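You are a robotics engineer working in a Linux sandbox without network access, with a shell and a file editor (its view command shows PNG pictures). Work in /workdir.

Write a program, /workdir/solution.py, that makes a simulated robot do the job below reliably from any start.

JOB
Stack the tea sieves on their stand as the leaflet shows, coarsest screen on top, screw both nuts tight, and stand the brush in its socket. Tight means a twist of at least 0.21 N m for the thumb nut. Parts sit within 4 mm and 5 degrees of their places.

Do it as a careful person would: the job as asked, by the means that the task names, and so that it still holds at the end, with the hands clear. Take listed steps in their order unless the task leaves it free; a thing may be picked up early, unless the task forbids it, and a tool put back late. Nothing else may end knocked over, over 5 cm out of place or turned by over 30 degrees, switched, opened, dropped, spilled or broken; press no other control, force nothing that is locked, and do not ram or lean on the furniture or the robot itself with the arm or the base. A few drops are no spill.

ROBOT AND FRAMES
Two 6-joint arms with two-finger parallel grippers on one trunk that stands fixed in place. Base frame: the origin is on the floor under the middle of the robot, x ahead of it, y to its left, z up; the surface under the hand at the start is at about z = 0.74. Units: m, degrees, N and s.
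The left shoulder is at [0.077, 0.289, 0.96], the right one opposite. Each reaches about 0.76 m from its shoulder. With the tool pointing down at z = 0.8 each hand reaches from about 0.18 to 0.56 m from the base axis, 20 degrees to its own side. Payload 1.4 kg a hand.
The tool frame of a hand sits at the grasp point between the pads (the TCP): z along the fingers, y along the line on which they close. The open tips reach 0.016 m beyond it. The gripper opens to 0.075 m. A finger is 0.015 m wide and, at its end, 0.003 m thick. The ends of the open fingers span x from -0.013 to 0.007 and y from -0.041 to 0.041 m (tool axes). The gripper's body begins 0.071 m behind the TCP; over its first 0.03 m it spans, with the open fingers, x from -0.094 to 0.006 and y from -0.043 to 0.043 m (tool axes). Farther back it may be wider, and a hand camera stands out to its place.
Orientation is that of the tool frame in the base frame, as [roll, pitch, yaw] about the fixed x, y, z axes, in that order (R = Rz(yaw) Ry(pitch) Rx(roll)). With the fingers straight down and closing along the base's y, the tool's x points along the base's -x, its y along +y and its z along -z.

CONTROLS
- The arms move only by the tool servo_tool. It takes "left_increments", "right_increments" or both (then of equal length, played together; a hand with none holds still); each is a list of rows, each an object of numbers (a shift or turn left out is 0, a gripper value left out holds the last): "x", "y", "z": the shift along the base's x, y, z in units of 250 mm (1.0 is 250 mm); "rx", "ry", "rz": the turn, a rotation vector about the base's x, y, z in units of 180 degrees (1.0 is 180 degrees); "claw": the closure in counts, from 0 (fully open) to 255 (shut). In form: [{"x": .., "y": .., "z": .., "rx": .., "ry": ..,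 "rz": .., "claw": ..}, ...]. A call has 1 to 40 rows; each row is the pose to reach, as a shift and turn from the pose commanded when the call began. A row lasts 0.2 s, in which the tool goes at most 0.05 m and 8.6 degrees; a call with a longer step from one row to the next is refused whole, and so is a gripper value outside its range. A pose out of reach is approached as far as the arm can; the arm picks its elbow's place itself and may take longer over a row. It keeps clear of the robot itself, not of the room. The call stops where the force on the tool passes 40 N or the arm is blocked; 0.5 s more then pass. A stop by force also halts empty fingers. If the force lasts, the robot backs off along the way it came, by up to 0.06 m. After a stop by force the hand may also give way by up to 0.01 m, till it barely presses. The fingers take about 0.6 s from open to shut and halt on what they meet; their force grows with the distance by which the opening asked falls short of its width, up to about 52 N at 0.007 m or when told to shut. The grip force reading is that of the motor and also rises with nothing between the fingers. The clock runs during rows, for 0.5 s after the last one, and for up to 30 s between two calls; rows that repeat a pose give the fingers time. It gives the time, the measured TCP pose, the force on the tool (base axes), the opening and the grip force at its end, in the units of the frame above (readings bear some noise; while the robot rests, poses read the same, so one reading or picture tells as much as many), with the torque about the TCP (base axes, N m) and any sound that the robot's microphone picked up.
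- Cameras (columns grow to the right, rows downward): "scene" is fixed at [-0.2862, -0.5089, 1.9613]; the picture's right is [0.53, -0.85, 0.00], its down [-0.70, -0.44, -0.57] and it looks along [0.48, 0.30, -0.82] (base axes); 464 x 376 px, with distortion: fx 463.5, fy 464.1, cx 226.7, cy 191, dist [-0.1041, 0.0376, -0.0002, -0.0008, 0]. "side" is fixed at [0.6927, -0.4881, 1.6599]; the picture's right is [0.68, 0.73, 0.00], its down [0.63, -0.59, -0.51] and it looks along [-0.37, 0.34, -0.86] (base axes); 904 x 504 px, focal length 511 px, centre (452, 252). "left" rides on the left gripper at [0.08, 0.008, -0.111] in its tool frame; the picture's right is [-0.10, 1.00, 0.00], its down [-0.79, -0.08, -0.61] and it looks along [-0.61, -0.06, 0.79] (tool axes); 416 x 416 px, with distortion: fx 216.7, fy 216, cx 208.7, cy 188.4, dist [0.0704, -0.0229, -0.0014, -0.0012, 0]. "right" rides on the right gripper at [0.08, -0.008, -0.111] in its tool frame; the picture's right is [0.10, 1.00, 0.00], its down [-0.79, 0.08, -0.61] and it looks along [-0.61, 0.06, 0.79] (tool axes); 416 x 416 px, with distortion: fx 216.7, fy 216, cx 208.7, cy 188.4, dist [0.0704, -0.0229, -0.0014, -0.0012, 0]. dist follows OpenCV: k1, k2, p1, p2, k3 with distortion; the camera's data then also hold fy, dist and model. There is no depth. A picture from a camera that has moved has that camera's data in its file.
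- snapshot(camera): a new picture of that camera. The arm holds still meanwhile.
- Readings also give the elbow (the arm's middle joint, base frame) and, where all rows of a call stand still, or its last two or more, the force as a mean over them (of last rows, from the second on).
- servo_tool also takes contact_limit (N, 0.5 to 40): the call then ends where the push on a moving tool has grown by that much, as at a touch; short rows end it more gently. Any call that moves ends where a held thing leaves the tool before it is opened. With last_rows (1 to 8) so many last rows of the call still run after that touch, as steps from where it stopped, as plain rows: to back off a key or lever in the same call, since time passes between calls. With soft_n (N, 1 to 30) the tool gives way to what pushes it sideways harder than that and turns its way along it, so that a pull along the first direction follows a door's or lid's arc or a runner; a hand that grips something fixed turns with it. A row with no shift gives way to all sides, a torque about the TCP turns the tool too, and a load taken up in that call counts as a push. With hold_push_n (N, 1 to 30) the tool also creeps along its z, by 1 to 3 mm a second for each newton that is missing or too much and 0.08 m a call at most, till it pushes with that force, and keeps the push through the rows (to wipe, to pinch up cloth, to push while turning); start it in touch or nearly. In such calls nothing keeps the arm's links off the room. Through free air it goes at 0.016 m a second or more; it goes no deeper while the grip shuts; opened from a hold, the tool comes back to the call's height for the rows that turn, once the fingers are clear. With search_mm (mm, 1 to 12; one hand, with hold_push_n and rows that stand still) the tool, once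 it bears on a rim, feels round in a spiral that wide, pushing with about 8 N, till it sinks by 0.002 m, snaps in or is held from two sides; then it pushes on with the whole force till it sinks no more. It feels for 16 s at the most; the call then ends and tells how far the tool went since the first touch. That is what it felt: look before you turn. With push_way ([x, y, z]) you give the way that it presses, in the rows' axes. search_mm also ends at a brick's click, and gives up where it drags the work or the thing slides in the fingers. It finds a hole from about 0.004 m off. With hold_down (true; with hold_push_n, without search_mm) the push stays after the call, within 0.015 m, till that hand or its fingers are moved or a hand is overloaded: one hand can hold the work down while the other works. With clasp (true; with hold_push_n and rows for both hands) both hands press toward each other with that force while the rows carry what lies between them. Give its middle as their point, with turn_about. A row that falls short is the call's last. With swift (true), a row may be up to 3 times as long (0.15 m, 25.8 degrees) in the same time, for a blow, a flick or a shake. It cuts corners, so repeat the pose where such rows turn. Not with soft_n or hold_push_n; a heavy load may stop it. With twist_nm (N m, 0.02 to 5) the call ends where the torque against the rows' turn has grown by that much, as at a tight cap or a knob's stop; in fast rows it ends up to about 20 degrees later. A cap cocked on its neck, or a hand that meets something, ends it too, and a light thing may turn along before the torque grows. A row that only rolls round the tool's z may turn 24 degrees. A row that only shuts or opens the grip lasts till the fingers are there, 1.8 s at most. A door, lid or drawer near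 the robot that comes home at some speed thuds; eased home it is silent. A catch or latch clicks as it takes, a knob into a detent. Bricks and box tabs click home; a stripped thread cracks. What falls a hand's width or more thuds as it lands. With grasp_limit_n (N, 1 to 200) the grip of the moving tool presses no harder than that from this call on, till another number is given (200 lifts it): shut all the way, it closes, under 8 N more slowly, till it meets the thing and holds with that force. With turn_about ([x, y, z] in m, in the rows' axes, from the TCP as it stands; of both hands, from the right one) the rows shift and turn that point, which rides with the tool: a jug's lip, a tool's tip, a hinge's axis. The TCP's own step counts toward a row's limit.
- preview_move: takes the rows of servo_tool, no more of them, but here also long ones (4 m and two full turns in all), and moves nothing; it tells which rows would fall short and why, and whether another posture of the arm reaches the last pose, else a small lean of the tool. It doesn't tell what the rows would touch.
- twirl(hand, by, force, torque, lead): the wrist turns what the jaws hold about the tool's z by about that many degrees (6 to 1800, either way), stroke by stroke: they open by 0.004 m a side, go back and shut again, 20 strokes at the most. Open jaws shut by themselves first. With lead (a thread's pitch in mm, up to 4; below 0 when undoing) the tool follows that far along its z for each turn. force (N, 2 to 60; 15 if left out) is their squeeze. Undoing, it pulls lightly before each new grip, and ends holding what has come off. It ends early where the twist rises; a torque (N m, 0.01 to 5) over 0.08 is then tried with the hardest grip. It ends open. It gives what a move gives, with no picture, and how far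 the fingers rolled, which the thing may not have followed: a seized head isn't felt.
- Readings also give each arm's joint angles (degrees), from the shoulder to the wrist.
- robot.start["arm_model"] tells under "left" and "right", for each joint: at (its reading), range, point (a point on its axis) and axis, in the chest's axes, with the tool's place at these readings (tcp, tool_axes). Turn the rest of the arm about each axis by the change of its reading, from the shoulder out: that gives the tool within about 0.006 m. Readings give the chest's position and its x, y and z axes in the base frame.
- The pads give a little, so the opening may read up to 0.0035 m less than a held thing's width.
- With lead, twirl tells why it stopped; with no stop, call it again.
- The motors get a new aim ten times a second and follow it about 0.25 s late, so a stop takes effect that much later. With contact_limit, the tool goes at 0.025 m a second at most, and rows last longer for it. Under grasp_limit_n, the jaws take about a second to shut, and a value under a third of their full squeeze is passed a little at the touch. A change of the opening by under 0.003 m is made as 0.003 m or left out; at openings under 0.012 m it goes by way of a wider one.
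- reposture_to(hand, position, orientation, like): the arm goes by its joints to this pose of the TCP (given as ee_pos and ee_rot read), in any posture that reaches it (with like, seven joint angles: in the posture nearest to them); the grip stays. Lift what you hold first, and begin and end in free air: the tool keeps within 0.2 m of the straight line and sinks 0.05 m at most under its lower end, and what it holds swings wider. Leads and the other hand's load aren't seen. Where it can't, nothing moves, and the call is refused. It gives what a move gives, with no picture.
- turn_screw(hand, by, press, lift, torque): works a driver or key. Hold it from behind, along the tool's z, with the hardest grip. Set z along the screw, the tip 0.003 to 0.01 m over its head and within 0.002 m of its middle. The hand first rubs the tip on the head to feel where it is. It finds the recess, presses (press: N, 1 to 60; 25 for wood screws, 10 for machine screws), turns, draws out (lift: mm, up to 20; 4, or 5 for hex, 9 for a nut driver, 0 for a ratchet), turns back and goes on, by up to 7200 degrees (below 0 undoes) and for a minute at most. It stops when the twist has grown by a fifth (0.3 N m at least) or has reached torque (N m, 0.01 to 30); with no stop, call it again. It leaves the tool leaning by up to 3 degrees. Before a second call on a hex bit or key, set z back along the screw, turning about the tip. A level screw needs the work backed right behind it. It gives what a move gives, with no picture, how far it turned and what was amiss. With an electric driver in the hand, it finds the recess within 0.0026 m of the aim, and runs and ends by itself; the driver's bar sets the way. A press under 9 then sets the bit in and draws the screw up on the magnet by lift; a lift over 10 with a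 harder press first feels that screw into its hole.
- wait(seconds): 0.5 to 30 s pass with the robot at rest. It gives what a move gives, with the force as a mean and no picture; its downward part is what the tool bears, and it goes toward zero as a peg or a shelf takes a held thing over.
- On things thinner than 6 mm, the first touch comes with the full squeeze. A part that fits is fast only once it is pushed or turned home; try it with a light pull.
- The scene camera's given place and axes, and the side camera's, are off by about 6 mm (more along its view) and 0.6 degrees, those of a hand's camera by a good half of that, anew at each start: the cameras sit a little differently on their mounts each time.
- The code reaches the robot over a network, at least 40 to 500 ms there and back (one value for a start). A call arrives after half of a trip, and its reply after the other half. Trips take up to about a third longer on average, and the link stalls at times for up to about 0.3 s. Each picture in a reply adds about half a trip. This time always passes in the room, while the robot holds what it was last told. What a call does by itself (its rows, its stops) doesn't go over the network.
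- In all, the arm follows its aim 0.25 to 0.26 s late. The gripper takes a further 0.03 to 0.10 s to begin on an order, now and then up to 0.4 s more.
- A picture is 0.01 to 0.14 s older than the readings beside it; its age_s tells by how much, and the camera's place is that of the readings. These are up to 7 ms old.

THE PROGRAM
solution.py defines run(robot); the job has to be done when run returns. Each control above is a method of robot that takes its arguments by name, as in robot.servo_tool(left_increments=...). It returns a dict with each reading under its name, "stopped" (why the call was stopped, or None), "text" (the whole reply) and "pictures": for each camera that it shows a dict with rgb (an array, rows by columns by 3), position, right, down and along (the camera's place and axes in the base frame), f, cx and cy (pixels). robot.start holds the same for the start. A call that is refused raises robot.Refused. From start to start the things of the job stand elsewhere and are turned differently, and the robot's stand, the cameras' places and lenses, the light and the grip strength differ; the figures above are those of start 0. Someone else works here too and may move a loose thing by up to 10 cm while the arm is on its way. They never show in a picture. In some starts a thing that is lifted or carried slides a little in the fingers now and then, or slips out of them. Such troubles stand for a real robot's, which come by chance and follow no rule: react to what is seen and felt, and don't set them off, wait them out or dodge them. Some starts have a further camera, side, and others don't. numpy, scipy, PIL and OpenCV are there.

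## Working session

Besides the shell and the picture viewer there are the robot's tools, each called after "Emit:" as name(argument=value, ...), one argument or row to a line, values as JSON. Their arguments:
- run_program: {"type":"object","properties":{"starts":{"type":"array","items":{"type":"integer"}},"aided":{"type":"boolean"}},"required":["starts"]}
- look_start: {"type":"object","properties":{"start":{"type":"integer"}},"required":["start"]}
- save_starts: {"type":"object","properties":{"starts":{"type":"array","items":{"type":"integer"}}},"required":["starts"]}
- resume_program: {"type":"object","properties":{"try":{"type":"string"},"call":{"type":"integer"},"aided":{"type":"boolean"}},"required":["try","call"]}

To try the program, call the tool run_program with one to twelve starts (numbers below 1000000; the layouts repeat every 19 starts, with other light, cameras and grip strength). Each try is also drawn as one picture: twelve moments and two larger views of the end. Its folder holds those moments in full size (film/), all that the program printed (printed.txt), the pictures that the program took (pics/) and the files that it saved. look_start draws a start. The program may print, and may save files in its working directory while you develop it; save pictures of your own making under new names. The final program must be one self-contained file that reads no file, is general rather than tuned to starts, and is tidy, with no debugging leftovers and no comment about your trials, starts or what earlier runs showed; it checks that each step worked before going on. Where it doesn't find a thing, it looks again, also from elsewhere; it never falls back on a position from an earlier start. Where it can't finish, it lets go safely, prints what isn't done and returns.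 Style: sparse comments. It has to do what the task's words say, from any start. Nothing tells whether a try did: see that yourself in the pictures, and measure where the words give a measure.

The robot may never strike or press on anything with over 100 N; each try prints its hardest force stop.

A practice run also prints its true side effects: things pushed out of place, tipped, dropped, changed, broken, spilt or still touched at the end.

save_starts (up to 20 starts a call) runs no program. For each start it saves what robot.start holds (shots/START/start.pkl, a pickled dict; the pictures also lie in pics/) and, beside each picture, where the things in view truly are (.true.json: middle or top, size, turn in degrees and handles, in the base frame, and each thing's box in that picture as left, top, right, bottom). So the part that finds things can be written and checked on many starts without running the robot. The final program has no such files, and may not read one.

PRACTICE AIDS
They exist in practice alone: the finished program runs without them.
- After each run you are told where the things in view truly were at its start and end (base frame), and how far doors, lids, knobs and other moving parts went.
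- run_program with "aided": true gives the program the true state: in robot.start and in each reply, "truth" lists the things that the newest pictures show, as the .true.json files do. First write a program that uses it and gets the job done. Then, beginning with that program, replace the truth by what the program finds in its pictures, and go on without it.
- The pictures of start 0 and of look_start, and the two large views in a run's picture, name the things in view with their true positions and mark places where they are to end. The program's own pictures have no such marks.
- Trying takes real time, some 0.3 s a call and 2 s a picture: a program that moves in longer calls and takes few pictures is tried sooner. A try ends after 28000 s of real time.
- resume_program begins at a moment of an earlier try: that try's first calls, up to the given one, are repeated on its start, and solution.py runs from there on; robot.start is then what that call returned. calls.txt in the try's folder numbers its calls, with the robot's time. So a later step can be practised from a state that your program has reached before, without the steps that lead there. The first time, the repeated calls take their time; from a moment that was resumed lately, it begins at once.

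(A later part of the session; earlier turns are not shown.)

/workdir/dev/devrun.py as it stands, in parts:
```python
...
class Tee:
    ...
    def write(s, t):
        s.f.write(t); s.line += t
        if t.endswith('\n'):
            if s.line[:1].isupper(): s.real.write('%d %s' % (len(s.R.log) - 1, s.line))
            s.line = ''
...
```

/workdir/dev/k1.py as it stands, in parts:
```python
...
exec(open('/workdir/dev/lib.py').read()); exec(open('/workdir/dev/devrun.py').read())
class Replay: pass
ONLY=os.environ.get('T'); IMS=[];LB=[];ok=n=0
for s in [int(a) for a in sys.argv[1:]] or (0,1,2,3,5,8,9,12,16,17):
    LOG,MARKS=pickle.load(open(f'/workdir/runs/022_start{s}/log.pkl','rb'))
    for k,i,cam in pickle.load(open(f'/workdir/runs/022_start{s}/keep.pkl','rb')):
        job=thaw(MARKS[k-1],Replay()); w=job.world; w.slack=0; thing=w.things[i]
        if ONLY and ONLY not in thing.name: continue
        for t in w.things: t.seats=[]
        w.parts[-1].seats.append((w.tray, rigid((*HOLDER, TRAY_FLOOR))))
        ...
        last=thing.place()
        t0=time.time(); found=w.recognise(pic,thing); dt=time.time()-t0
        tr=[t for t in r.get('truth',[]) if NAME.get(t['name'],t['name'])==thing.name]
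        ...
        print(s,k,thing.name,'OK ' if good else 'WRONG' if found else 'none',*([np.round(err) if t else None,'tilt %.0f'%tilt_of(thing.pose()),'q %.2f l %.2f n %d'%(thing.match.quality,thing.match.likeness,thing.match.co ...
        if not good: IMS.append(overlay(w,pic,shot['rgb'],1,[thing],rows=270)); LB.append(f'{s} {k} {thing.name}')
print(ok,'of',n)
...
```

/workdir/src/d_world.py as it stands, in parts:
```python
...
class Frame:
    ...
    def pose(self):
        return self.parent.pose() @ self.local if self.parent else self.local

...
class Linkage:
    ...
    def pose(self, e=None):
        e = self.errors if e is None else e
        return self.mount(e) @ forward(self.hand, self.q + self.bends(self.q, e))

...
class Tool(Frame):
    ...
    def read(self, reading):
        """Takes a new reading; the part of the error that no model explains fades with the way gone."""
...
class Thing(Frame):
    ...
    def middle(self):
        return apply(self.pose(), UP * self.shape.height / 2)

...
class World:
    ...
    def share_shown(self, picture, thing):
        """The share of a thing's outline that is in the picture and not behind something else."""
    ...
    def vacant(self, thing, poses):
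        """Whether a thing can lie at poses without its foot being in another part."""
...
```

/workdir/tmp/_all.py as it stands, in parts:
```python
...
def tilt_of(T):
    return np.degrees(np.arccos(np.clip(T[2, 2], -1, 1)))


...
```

```bash
cd /workdir && python3 - <<'EOF'
s=open('/workdir/dev/k1.py').read()
s=s.replace("class Replay: pass\n","""class Replay: pass
WHY=[]
_cv=World.convinces
def cv(w,pic,t,m):
    r=_cv(w,pic,t,m); WHY.append('      %s tilt %.0f q %.2f l %.2f n %d shown %.2f vac %s %s'%(np.round(t.middle()*1e3),tilt_of(t.pose()),m.quality,m.likeness,m.count,w.share_shown(pic,t),w.vacant(t,t.pose()[None])[0],r)); return r
World.convinces=cv
if os.environ.get('X'): exec(os.environ['X'])
""")
s=s.replace("t0=time.time(); found","WHY.clear(); t0=time.time(); found")
s=s.replace("        if not good: IMS","        if not good and os.environ.get('W'): print('      truth',t and t['centre']); print('\\n'.join(WHY[:int(os.environ['W'])]))\n        if not good: IMS")
open('/workdir/dev/k1.py','w').write(s)
EOF
export OMP_NUM_THREADS=1; (T=nut W=3 python3 dev/k1.py 0 1 2 9 16 17 > tmp/k_nut.txt 2>&1 &  T=brush W=4 OUT=tmp/b.png python3 dev/k1.py > tmp/k_brush.txt 2>&1; wait); cat tmp/k_nut.txt tmp/k_brush.txt
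```

```text
0 44 nut WRONG [11. -2.  2.] tilt 171 q 1.00 l 0.58 n 44 ('T', 752, 0) 1.5s
      truth [0.284, -0.044, 0.752]
      [296. -47. 751.] tilt 7 q 0.95 l 0.61 n 42 shown 1.00 vac True True
      [296. -49. 750.] tilt 28 q 0.77 l 0.60 n 41 shown 1.00 vac True False
      [295. -47. 749.] tilt 25 q 0.76 l 0.55 n 41 shown 1.00 vac True False
0 59 nut none ('T', 758, 0) 1.4s
      truth [0.427, 0.096, 0.758]
      [442.  90. 757.] tilt 4 q 1.00 l 0.41 n 43 shown 1.00 vac True False
      [439.  91. 758.] tilt 4 q 0.96 l 0.41 n 45 shown 1.00 vac True False
      [450.  87. 755.] tilt 146 q 0.56 l 0.35 n 40 shown 0.79 vac True False
0 61 nut WRONG [29. -6. -0.] tilt 4 q 0.98 l 0.44 n 42 ('T', 758, 0) 1.4s
      truth [0.427, 0.096, 0.758]
      [460.  94. 756.] tilt 6 q 0.98 l 0.44 n 41 shown 0.87 vac True True
      [455.  90. 758.] tilt 4 q 0.98 l 0.44 n 42 shown 1.00 vac True True
      [451.  86. 760.] tilt 2 q 0.94 l 0.41 n 44 shown 1.00 vac True False
1 68 nut none ('T', 752, 0) 1.5s
      truth [0.268, 0.103, 0.752]
      [272.  97. 757.] tilt 38 q 0.58 l 0.55 n 40 shown 1.00 vac True False
      [277. 101. 756.] tilt 22 q 0.56 l 0.55 n 41 shown 1.00 vac True False
      [268. 147. 759.] tilt 4 q 0.74 l 0.56 n 43 shown 1.00 vac False False
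1 70 nut WRONG [17. -1. -0.] tilt 7 q 1.00 l 0.53 n 42 ('T', 752, 0) 1.5s
      truth [0.268, 0.103, 0.752]
      [285. 102. 752.] tilt 7 q 1.00 l 0.53 n 42 shown 1.00 vac True True
      [274. 146. 760.] tilt 13 q 0.71 l 0.51 n 34 shown 1.00 vac False False
      [284. 102. 753.] tilt 25 q 0.76 l 0.47 n 42 shown 1.00 vac True False
2 79 nut none ('T', 752, 0) 1.5s
      truth [0.367, 0.141, 0.752]
      [376. 142. 755.] tilt 14 q 0.84 l 0.58 n 36 shown 0.94 vac True False
      [365. 215. 755.] tilt 8 q 0.80 l 0.55 n 40 shown 0.86 vac False False
      [380. 143. 758.] tilt 10 q 0.73 l 0.56 n 37 shown 0.94 vac True False
9 60 nut none ('T', 758, 0) 1.4s
      truth [0.493, 0.003, 0.758]
      [492.   2. 757.] tilt 3 q 1.00 l 0.40 n 45 shown 1.00 vac True False
      [497.  -0. 755.] tilt 5 q 0.91 l 0.40 n 43 shown 0.88 vac False False
      [494.   1. 758.] tilt 154 q 0.61 l 0.34 n 44 shown 0.85 vac True False
9 62 nut none ('T', 758, 0) 1.3s
      truth [0.493, 0.003, 0.758]
      [ 474. -168.  759.] tilt 79 q 0.00 l 0.00 n 0 shown 0.20 vac True False
      [ 478. -152.  759.] tilt 35 q 0.00 l 0.00 n 0 shown 0.19 vac True False
      [ 475. -178.  757.] tilt 75 q 0.00 l 0.00 n 0 shown 0.23 vac True False
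16 50 nut none ('T', 752, 0) 1.4s
      truth [0.236, 0.12, 0.752]
      [238. 118. 748.] tilt 8 q 0.79 l 0.63 n 40 shown 1.00 vac True False
      [237. 116. 753.] tilt 38 q 0.66 l 0.59 n 40 shown 1.00 vac True False
      [236. 118. 749.] tilt 15 q 0.84 l 0.62 n 40 shown 1.00 vac True False
17 55 nut none ('T', 752, 180) 1.4s
      truth [0.337, -0.067, 0.752]
      [343. -64. 749.] tilt 178 q 0.95 l 0.52 n 21 shown 0.40 vac True False
      [341. -68. 751.] tilt 16 q 0.61 l 0.50 n 25 shown 0.50 vac True False
      [308.  30. 754.] tilt 137 q 0.72 l 0.45 n 10 shown 0.30 vac False False
17 57 nut none ('T', 752, 180) 1.6s
      truth [0.337, -0.067, 0.752]
      [341. -68. 747.] tilt 14 q 0.61 l 0.58 n 42 shown 0.95 vac True False
      [340. -70. 749.] tilt 80 q 0.68 l 0.53 n 35 shown 0.86 vac True False
      [342. -67. 753.] tilt 176 q 0.79 l 0.57 n 52 shown 1.00 vac True False
9 of 20
1 85 brush none ('T', 795, 2) 2.0s
      truth [0.324, 0.006, 0.795]
      [272.   2. 795.] tilt 2 q 0.36 l -0.15 n 30 shown 0.68 vac True False
      [459.  63. 771.] tilt 93 q 0.67 l 0.39 n 36 shown 1.00 vac True False
      [303. 119. 763.] tilt 73 q 0.67 l 0.36 n 24 shown 0.78 vac True False
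      [250. 100. 768.] tilt 85 q 0.70 l 0.37 n 20 shown 1.00 vac True False
1 87 brush none ('T', 795, 1) 2.1s
      truth [0.326, 0.005, 0.795]
      [271.   3. 795.] tilt 0 q 0.00 l 0.00 n 0 shown 0.61 vac True False
      [272.  18. 806.] tilt 21 q 0.00 l 0.00 n 0 shown 0.82 vac True False
      [416. 127. 763.] tilt 74 q 0.69 l 0.36 n 38 shown 1.00 vac True False
      [239.  11. 752.] tilt 97 q 0.57 l 0.33 n 28 shown 0.69 vac True False
3 76 brush none ('T', 757, 93) 1.6s
      truth [0.333, 0.046, 0.757]
      [324.  -7. 795.] tilt 1 q 0.15 l 0.09 n 25 shown 0.69 vac True False
      [535. -85. 752.] tilt 88 q 0.56 l 0.36 n 31 shown 1.00 vac True False
      [360.  39. 760.] tilt 85 q 0.65 l 0.39 n 44 shown 1.00 vac True False
      [545. -59. 759.] tilt 75 q 0.39 l 0.37 n 23 shown 1.00 vac True False
3 78 brush none ('T', 757, 93) 1.9s
      truth [0.333, 0.046, 0.757]
      [323.  -7. 795.] tilt 0 q 0.00 l 0.00 n 0 shown 0.00 vac True False
      [361.  46. 755.] tilt 93 q 0.71 l 0.46 n 40 shown 1.00 vac True False
      [382.  48. 750.] tilt 93 q 0.72 l 0.37 n 39 shown 1.00 vac True False
      [420. 117. 771.] tilt 71 q 0.79 l 0.38 n 30 shown 1.00 vac True False
5 71 brush none ('T', 749, 88) 2.0s
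      truth [0.532, -0.095, 0.749]
      [427. -44. 797.] tilt 0 q 0.38 l -0.03 n 38 shown 0.73 vac True False
      [ 674. -164.  758.] tilt 84 q 0.64 l 0.41 n 28 shown 0.93 vac True False
      [ 646. -175.  766.] tilt 76 q 0.63 l 0.34 n 32 shown 1.00 vac True False
      [ 654. -144.  765.] tilt 95 q 0.74 l 0.38 n 30 shown 0.90 vac True False
5 75 brush none ('T', 749, 88) 1.9s
      truth [0.532, -0.095, 0.749]
      [427. -45. 796.] tilt 1 q 0.22 l -0.09 n 28 shown 0.68 vac True False
      [519.  35. 761.] tilt 76 q 0.55 l 0.44 n 17 shown 0.88 vac True False
      [576. 115. 758.] tilt 103 q 0.56 l 0.21 n 24 shown 0.79 vac True False
      [328. 101. 764.] tilt 74 q 0.66 l 0.41 n 27 shown 1.00 vac True False
12 87 brush none ('T', 753, 88) 1.9s
      truth [0.284, -0.023, 0.753]
      [255. -43. 795.] tilt 6 q 0.29 l 0.02 n 33 shown 0.72 vac True False
      [288. -64. 765.] tilt 82 q 0.53 l 0.36 n 35 shown 0.92 vac True False
      [289.  -2. 756.] tilt 84 q 0.67 l 0.36 n 42 shown 1.00 vac True False
      [306. -68. 763.] tilt 73 q 0.52 l 0.36 n 37 shown 0.92 vac True False
12 89 brush WRONG [ 7.  2. -2.] tilt 110 q 0.96 l 0.42 n 32 ('T', 753, 88) 1.9s
      truth [0.284, -0.023, 0.753]
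      [263. -43. 796.] tilt 2 q 0.28 l 0.05 n 11 shown 0.65 vac True False
      [263. -52. 791.] tilt 17 q 0.00 l 0.00 n 0 shown 0.42 vac True False
      [290. -22. 754.] tilt 85 q 0.85 l 0.44 n 44 shown 1.00 vac True False
      [291. -21. 752.] tilt 110 q 0.96 l 0.42 n 32 shown 0.95 vac True True
0 of 8
```

View /workdir/tmp/b.png

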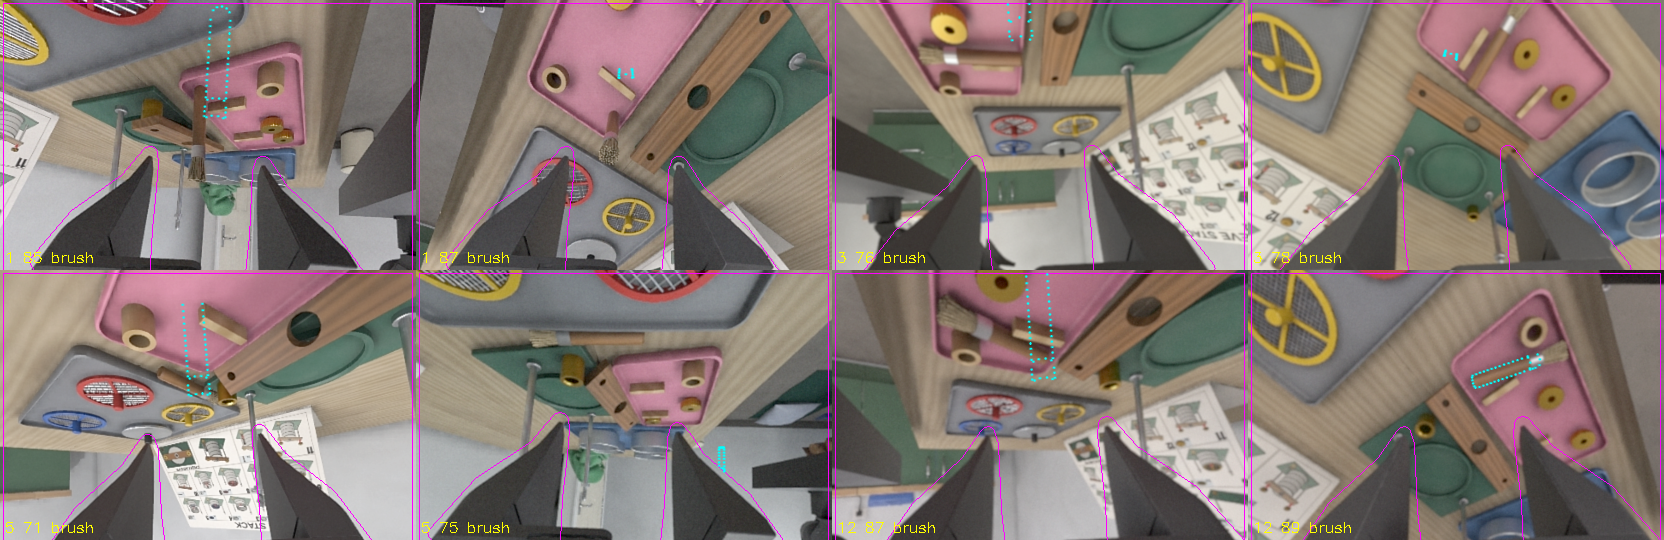

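```bash
cd /workdir && export OMP_NUM_THREADS=1; sed -i "s/if ONLY and ONLY not in thing.name: continue/if ONLY and not re.search(ONLY,thing.name): continue/" dev/k1.py; (T='screen|lid' W=2 python3 dev/k1.py > tmp/k_nut.txt 2>&1 &  T='ring|pan|bar' W=2 OUT=tmp/b.png python3 dev/k1.py > tmp/k_brush.txt 2>&1; wait); cat tmp/k_nut.txt tmp/k_brush.txt
```

```text
0 100 coarse screen WRONG [ 30. -10.  -0.] tilt 0 q 0.98 l 0.68 n 91 ('T', 765, 0) 0.9s
      truth [0.327, -0.147, 0.765]
      [ 357. -157.  765.] tilt 0 q 0.98 l 0.68 n 91 shown 1.00 vac True True
      [ 348. -165.  761.] tilt 54 q 0.79 l 0.56 n 87 shown 0.92 vac True False
0 102 coarse screen WRONG [ 29. -11.  -4.] tilt 2 q 0.99 l 0.63 n 57 ('T', 765, 0) 0.8s
      truth [0.327, -0.147, 0.765]
      [ 356. -158.  760.] tilt 3 q 0.99 l 0.63 n 57 shown 0.76 vac True True
      [ 346. -143.  782.] tilt 18 q 0.47 l 0.32 n 66 shown 0.81 vac True False
0 134 lid WRONG [ 27. -10.  -3.] tilt 4 q 1.00 l 0.69 n 67 ('T', 764, 4) 0.9s
      truth [0.437, -0.301, 0.764]
      [ 465. -311.  761.] tilt 4 q 1.00 l 0.69 n 67 shown 0.92 vac True True
      [ 458. -309.  774.] tilt 30 q 0.54 l 0.50 n 64 shown 0.89 vac True False
0 136 lid WRONG [26. -8. -3.] tilt 4 q 1.00 l 0.80 n 81 ('T', 764, 4) 1.1s
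      truth [0.437, -0.301, 0.764]
      [ 463. -309.  761.] tilt 4 q 1.00 l 0.80 n 81 shown 1.00 vac True True
      [ 469. -309.  764.] tilt 23 q 0.82 l 0.60 n 73 shown 0.93 vac True False
1 111 medium screen WRONG [17. -3.  0.] tilt 0 q 0.96 l 0.68 n 78 ('T', 756, 0) 0.9s
      truth [0.445, -0.122, 0.756]
      [ 462. -125.  756.] tilt 0 q 0.96 l 0.68 n 78 shown 1.00 vac True True
      [ 450. -117.  781.] tilt 36 q 0.38 l 0.35 n 74 shown 1.00 vac True False
1 115 medium screen WRONG [18. -2. -1.] tilt 0 q 0.98 l 0.70 n 86 ('T', 756, 0) 0.9s
      truth [0.445, -0.122, 0.756]
      [ 463. -124.  755.] tilt 0 q 0.98 l 0.70 n 86 shown 1.00 vac True True
      [ 456. -140.  781.] tilt 37 q 0.37 l 0.47 n 83 shown 0.94 vac True False
1 132 coarse screen none ('T', 772, 15) 0.6s
      truth [0.306, -0.008, 0.772]
      [317.  -6. 771.] tilt 14 q 0.93 l 0.38 n 65 shown 0.94 vac True False
      [320. -32. 773.] tilt 24 q 0.35 l 0.24 n 69 shown 1.00 vac True False
2 115 medium screen WRONG [ 12.  11. -10.] tilt 58 q 0.94 l 0.70 n 31 ('T', 761, 7) 0.7s
      truth [0.531, -0.044, 0.761]
      [540. -45. 762.] tilt 6 q 0.93 l 0.63 n 103 shown 1.00 vac True True
      [541. -35. 752.] tilt 57 q 0.94 l 0.70 n 31 shown 1.00 vac True True
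3 100 medium screen WRONG [27. -0.  1.] tilt 0 q 0.90 l 0.66 n 80 ('T', 756, 0) 0.8s
      truth [0.487, -0.144, 0.756]
      [ 513. -143.  758.] tilt 0 q 0.90 l 0.66 n 80 shown 1.00 vac True True
      [ 504. -132.  782.] tilt 43 q 0.34 l 0.32 n 77 shown 1.00 vac True False
3 103 medium screen WRONG [28. -2. -0.] tilt 0 q 0.97 l 0.66 n 91 ('T', 756, 0) 0.9s
      truth [0.487, -0.144, 0.756]
      [ 515. -146.  756.] tilt 0 q 0.97 l 0.66 n 91 shown 1.00 vac True True
      [ 511. -155.  771.] tilt 46 q 0.26 l 0.39 n 76 shown 1.00 vac True False
3 118 coarse screen WRONG [29. -2. -1.] tilt 7 q 0.99 l 0.64 n 69 ('T', 762, 8) 0.8s
      truth [0.366, -0.11, 0.762]
      [ 395. -112.  760.] tilt 7 q 0.99 l 0.64 n 69 shown 0.91 vac True True
      [ 388. -101.  786.] tilt 34 q 0.41 l 0.48 n 56 shown 0.79 vac True False
3 120 coarse screen WRONG [29. -1. -2.] tilt 9 q 1.00 l 0.69 n 78 ('T', 762, 8) 0.9s
      truth [0.366, -0.11, 0.762]
      [ 395. -111.  760.] tilt 9 q 1.00 l 0.69 n 78 shown 1.00 vac True True
      [ 388. -111.  764.] tilt 25 q 0.82 l 0.58 n 88 shown 1.00 vac True False
16 84 medium screen WRONG [13. 11.  3.] tilt 14 q 1.00 l 0.62 n 63 ('T', 763, 15) 0.8s
      truth [0.366, -0.097, 0.763]
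      [378. -86. 767.] tilt 14 q 1.00 l 0.62 n 63 shown 0.80 vac True True
      [381. -83. 771.] tilt 27 q 0.32 l 0.33 n 69 shown 0.83 vac True False
17 of 30
0 117 ring WRONG [32. -7.  2.] tilt 1 q 0.98 l 0.65 n 159 ('T', 765, 0) 0.9s
      truth [0.311, 0.326, 0.765]
      [343. 319. 767.] tilt 1 q 0.98 l 0.65 n 159 shown 1.00 vac True True
      [442. 229. 798.] tilt 5 q 0.49 l 0.29 n 119 shown 1.00 vac True False
0 119 ring WRONG [33. -7. -0.] tilt 0 q 0.94 l 0.61 n 109 ('T', 765, 0) 0.9s
      truth [0.311, 0.326, 0.765]
      [344. 319. 764.] tilt 0 q 0.94 l 0.61 n 109 shown 0.82 vac True True
      [146. 325. 782.] tilt 43 q 1.00 l 0.66 n 19 shown 0.16 vac True False
0 151 pan WRONG [34. -9.  1.] tilt 2 q 1.00 l 0.58 n 114 ('T', 759, 0) 1.1s
      truth [0.446, 0.34, 0.759]
      [480. 331. 760.] tilt 2 q 1.00 l 0.58 n 114 shown 1.00 vac True True
      [471. 330. 775.] tilt 30 q 0.50 l 0.28 n 121 shown 1.00 vac True False
0 153 pan WRONG [39. -9.  1.] tilt 1 q 0.90 l 0.58 n 114 ('T', 759, 0) 0.9s
      truth [0.446, 0.34, 0.759]
      [485. 331. 760.] tilt 1 q 0.90 l 0.58 n 114 shown 1.00 vac True True
      [347. 318. 766.] tilt 5 q 0.72 l 0.66 n 70 shown 0.70 vac True False
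2 148 ring none ('T', 785, 31) 0.8s
      truth [0.445, 0.442, 0.785]
      [516. 350. 794.] tilt 5 q 0.65 l 0.31 n 119 shown 0.99 vac False False
      [397. 353. 798.] tilt 9 q 0.42 l 0.27 n 165 shown 1.00 vac False False
2 150 ring WRONG [16.  6. -1.] tilt 29 q 0.98 l 0.61 n 178 ('T', 785, 31) 0.9s
      truth [0.445, 0.442, 0.785]
      [461. 448. 784.] tilt 29 q 0.98 l 0.61 n 178 shown 1.00 vac True True
      [463. 455. 784.] tilt 10 q 0.72 l 0.47 n 176 shown 1.00 vac True False
2 164 pan WRONG [16.  6.  1.] tilt 0 q 0.94 l 0.42 n 101 ('T', 759, 0) 1.0s
      truth [0.513, 0.472, 0.759]
      [429. 463. 770.] tilt 0 q 0.98 l 0.62 n 121 shown 0.98 vac True False
      [529. 478. 760.] tilt 0 q 0.94 l 0.42 n 101 shown 1.00 vac True True
2 166 pan WRONG [17.  6. -1.] tilt 2 q 0.94 l 0.50 n 99 ('T', 759, 0) 1.1s
      truth [0.513, 0.472, 0.759]
      [428. 462. 771.] tilt 0 q 0.97 l 0.69 n 114 shown 1.00 vac True False
      [530. 478. 758.] tilt 2 q 0.94 l 0.50 n 99 shown 0.92 vac True True
3 134 ring WRONG [29. -1.  1.] tilt 33 q 0.90 l 0.63 n 187 ('T', 786, 33) 0.9s
      truth [0.409, 0.296, 0.786]
      [438. 295. 787.] tilt 33 q 0.90 l 0.63 n 187 shown 1.00 vac True True
      [438. 295. 787.] tilt 33 q 0.89 l 0.63 n 187 shown 1.00 vac True True
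3 136 ring WRONG [30. -2. -1.] tilt 33 q 0.89 l 0.45 n 134 ('T', 786, 33) 1.0s
      truth [0.409, 0.296, 0.786]
      [439. 294. 785.] tilt 33 q 0.89 l 0.45 n 134 shown 0.95 vac True True
      [350. 371. 785.] tilt 37 q 0.19 l 0.21 n 125 shown 1.00 vac True False
3 150 pan WRONG [28. -2. -1.] tilt 1 q 1.00 l 0.53 n 121 ('T', 759, 0) 1.1s
      truth [0.516, 0.433, 0.759]
      [544. 431. 758.] tilt 1 q 1.00 l 0.53 n 121 shown 1.00 vac True True
      [437. 292. 789.] tilt 35 q 0.92 l 0.68 n 73 shown 0.61 vac True False
3 152 pan WRONG [29. -2. -0.] tilt 1 q 0.89 l 0.48 n 106 ('T', 759, 0) 1.0s
      truth [0.516, 0.433, 0.759]
      [545. 431. 758.] tilt 1 q 0.89 l 0.48 n 106 shown 0.93 vac True True
      [413. 409. 802.] tilt 6 q 0.70 l 0.47 n 86 shown 0.69 vac True False
5 25 bar WRONG [ -21. -167.  -16.] tilt 36 q 1.00 l 0.66 n 48 ('T', 754, 150) 1.5s
      truth [0.518, 0.047, 0.754]
      [518.  44. 754.] tilt 30 q 0.83 l 0.62 n 121 shown 0.99 vac True False
      [ 509. -103.  750.] tilt 40 q 0.95 l 0.66 n 57 shown 0.78 vac True True
12 148 ring none ('T', 790, 44) 1.0s
      truth [0.399, 0.224, 0.79]
      [390. 223. 790.] tilt 39 q 0.69 l 0.45 n 182 shown 0.96 vac True False
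      [418. 356. 815.] tilt 16 q 0.35 l 0.25 n 134 shown 0.79 vac True False
12 150 ring none ('T', 790, 44) 0.9s
      truth [0.399, 0.224, 0.79]
      [410. 399. 810.] tilt 22 q 0.25 l 0.21 n 106 shown 0.92 vac True False
      [383. 438. 774.] tilt 25 q 0.27 l 0.21 n 76 shown 0.81 vac True False
37 of 52
```

View /workdir/tmp/b.png

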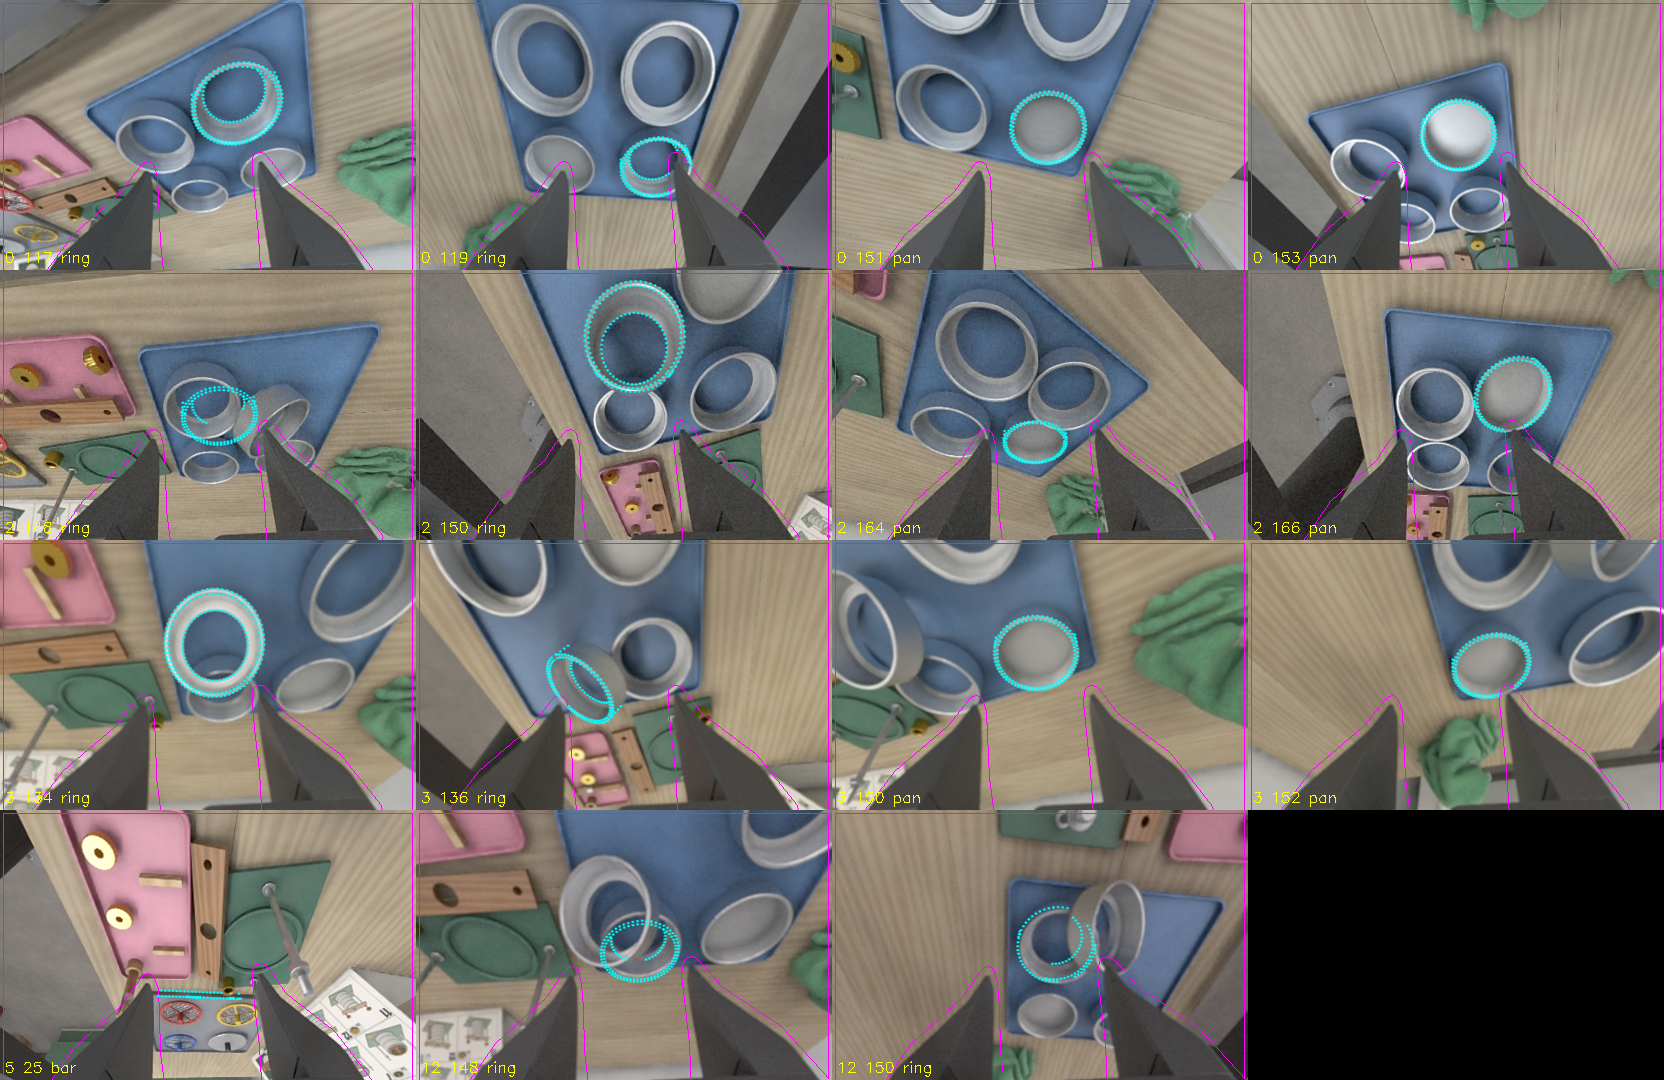

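```bash
cd /workdir && wc -l src/*.py && cat build.sh
```

```text
  149 src/a_geom.py
  239 src/b_shapes.py
  191 src/c_vision.py
  354 src/d_world.py
  143 src/e_plan.py
  184 src/f_hand.py
  595 src/g_job.py
 1855 total
#!/bin/sh
# usage: build.sh out extra...
out=$1; shift
cat src/*.py "$@" > $out
```

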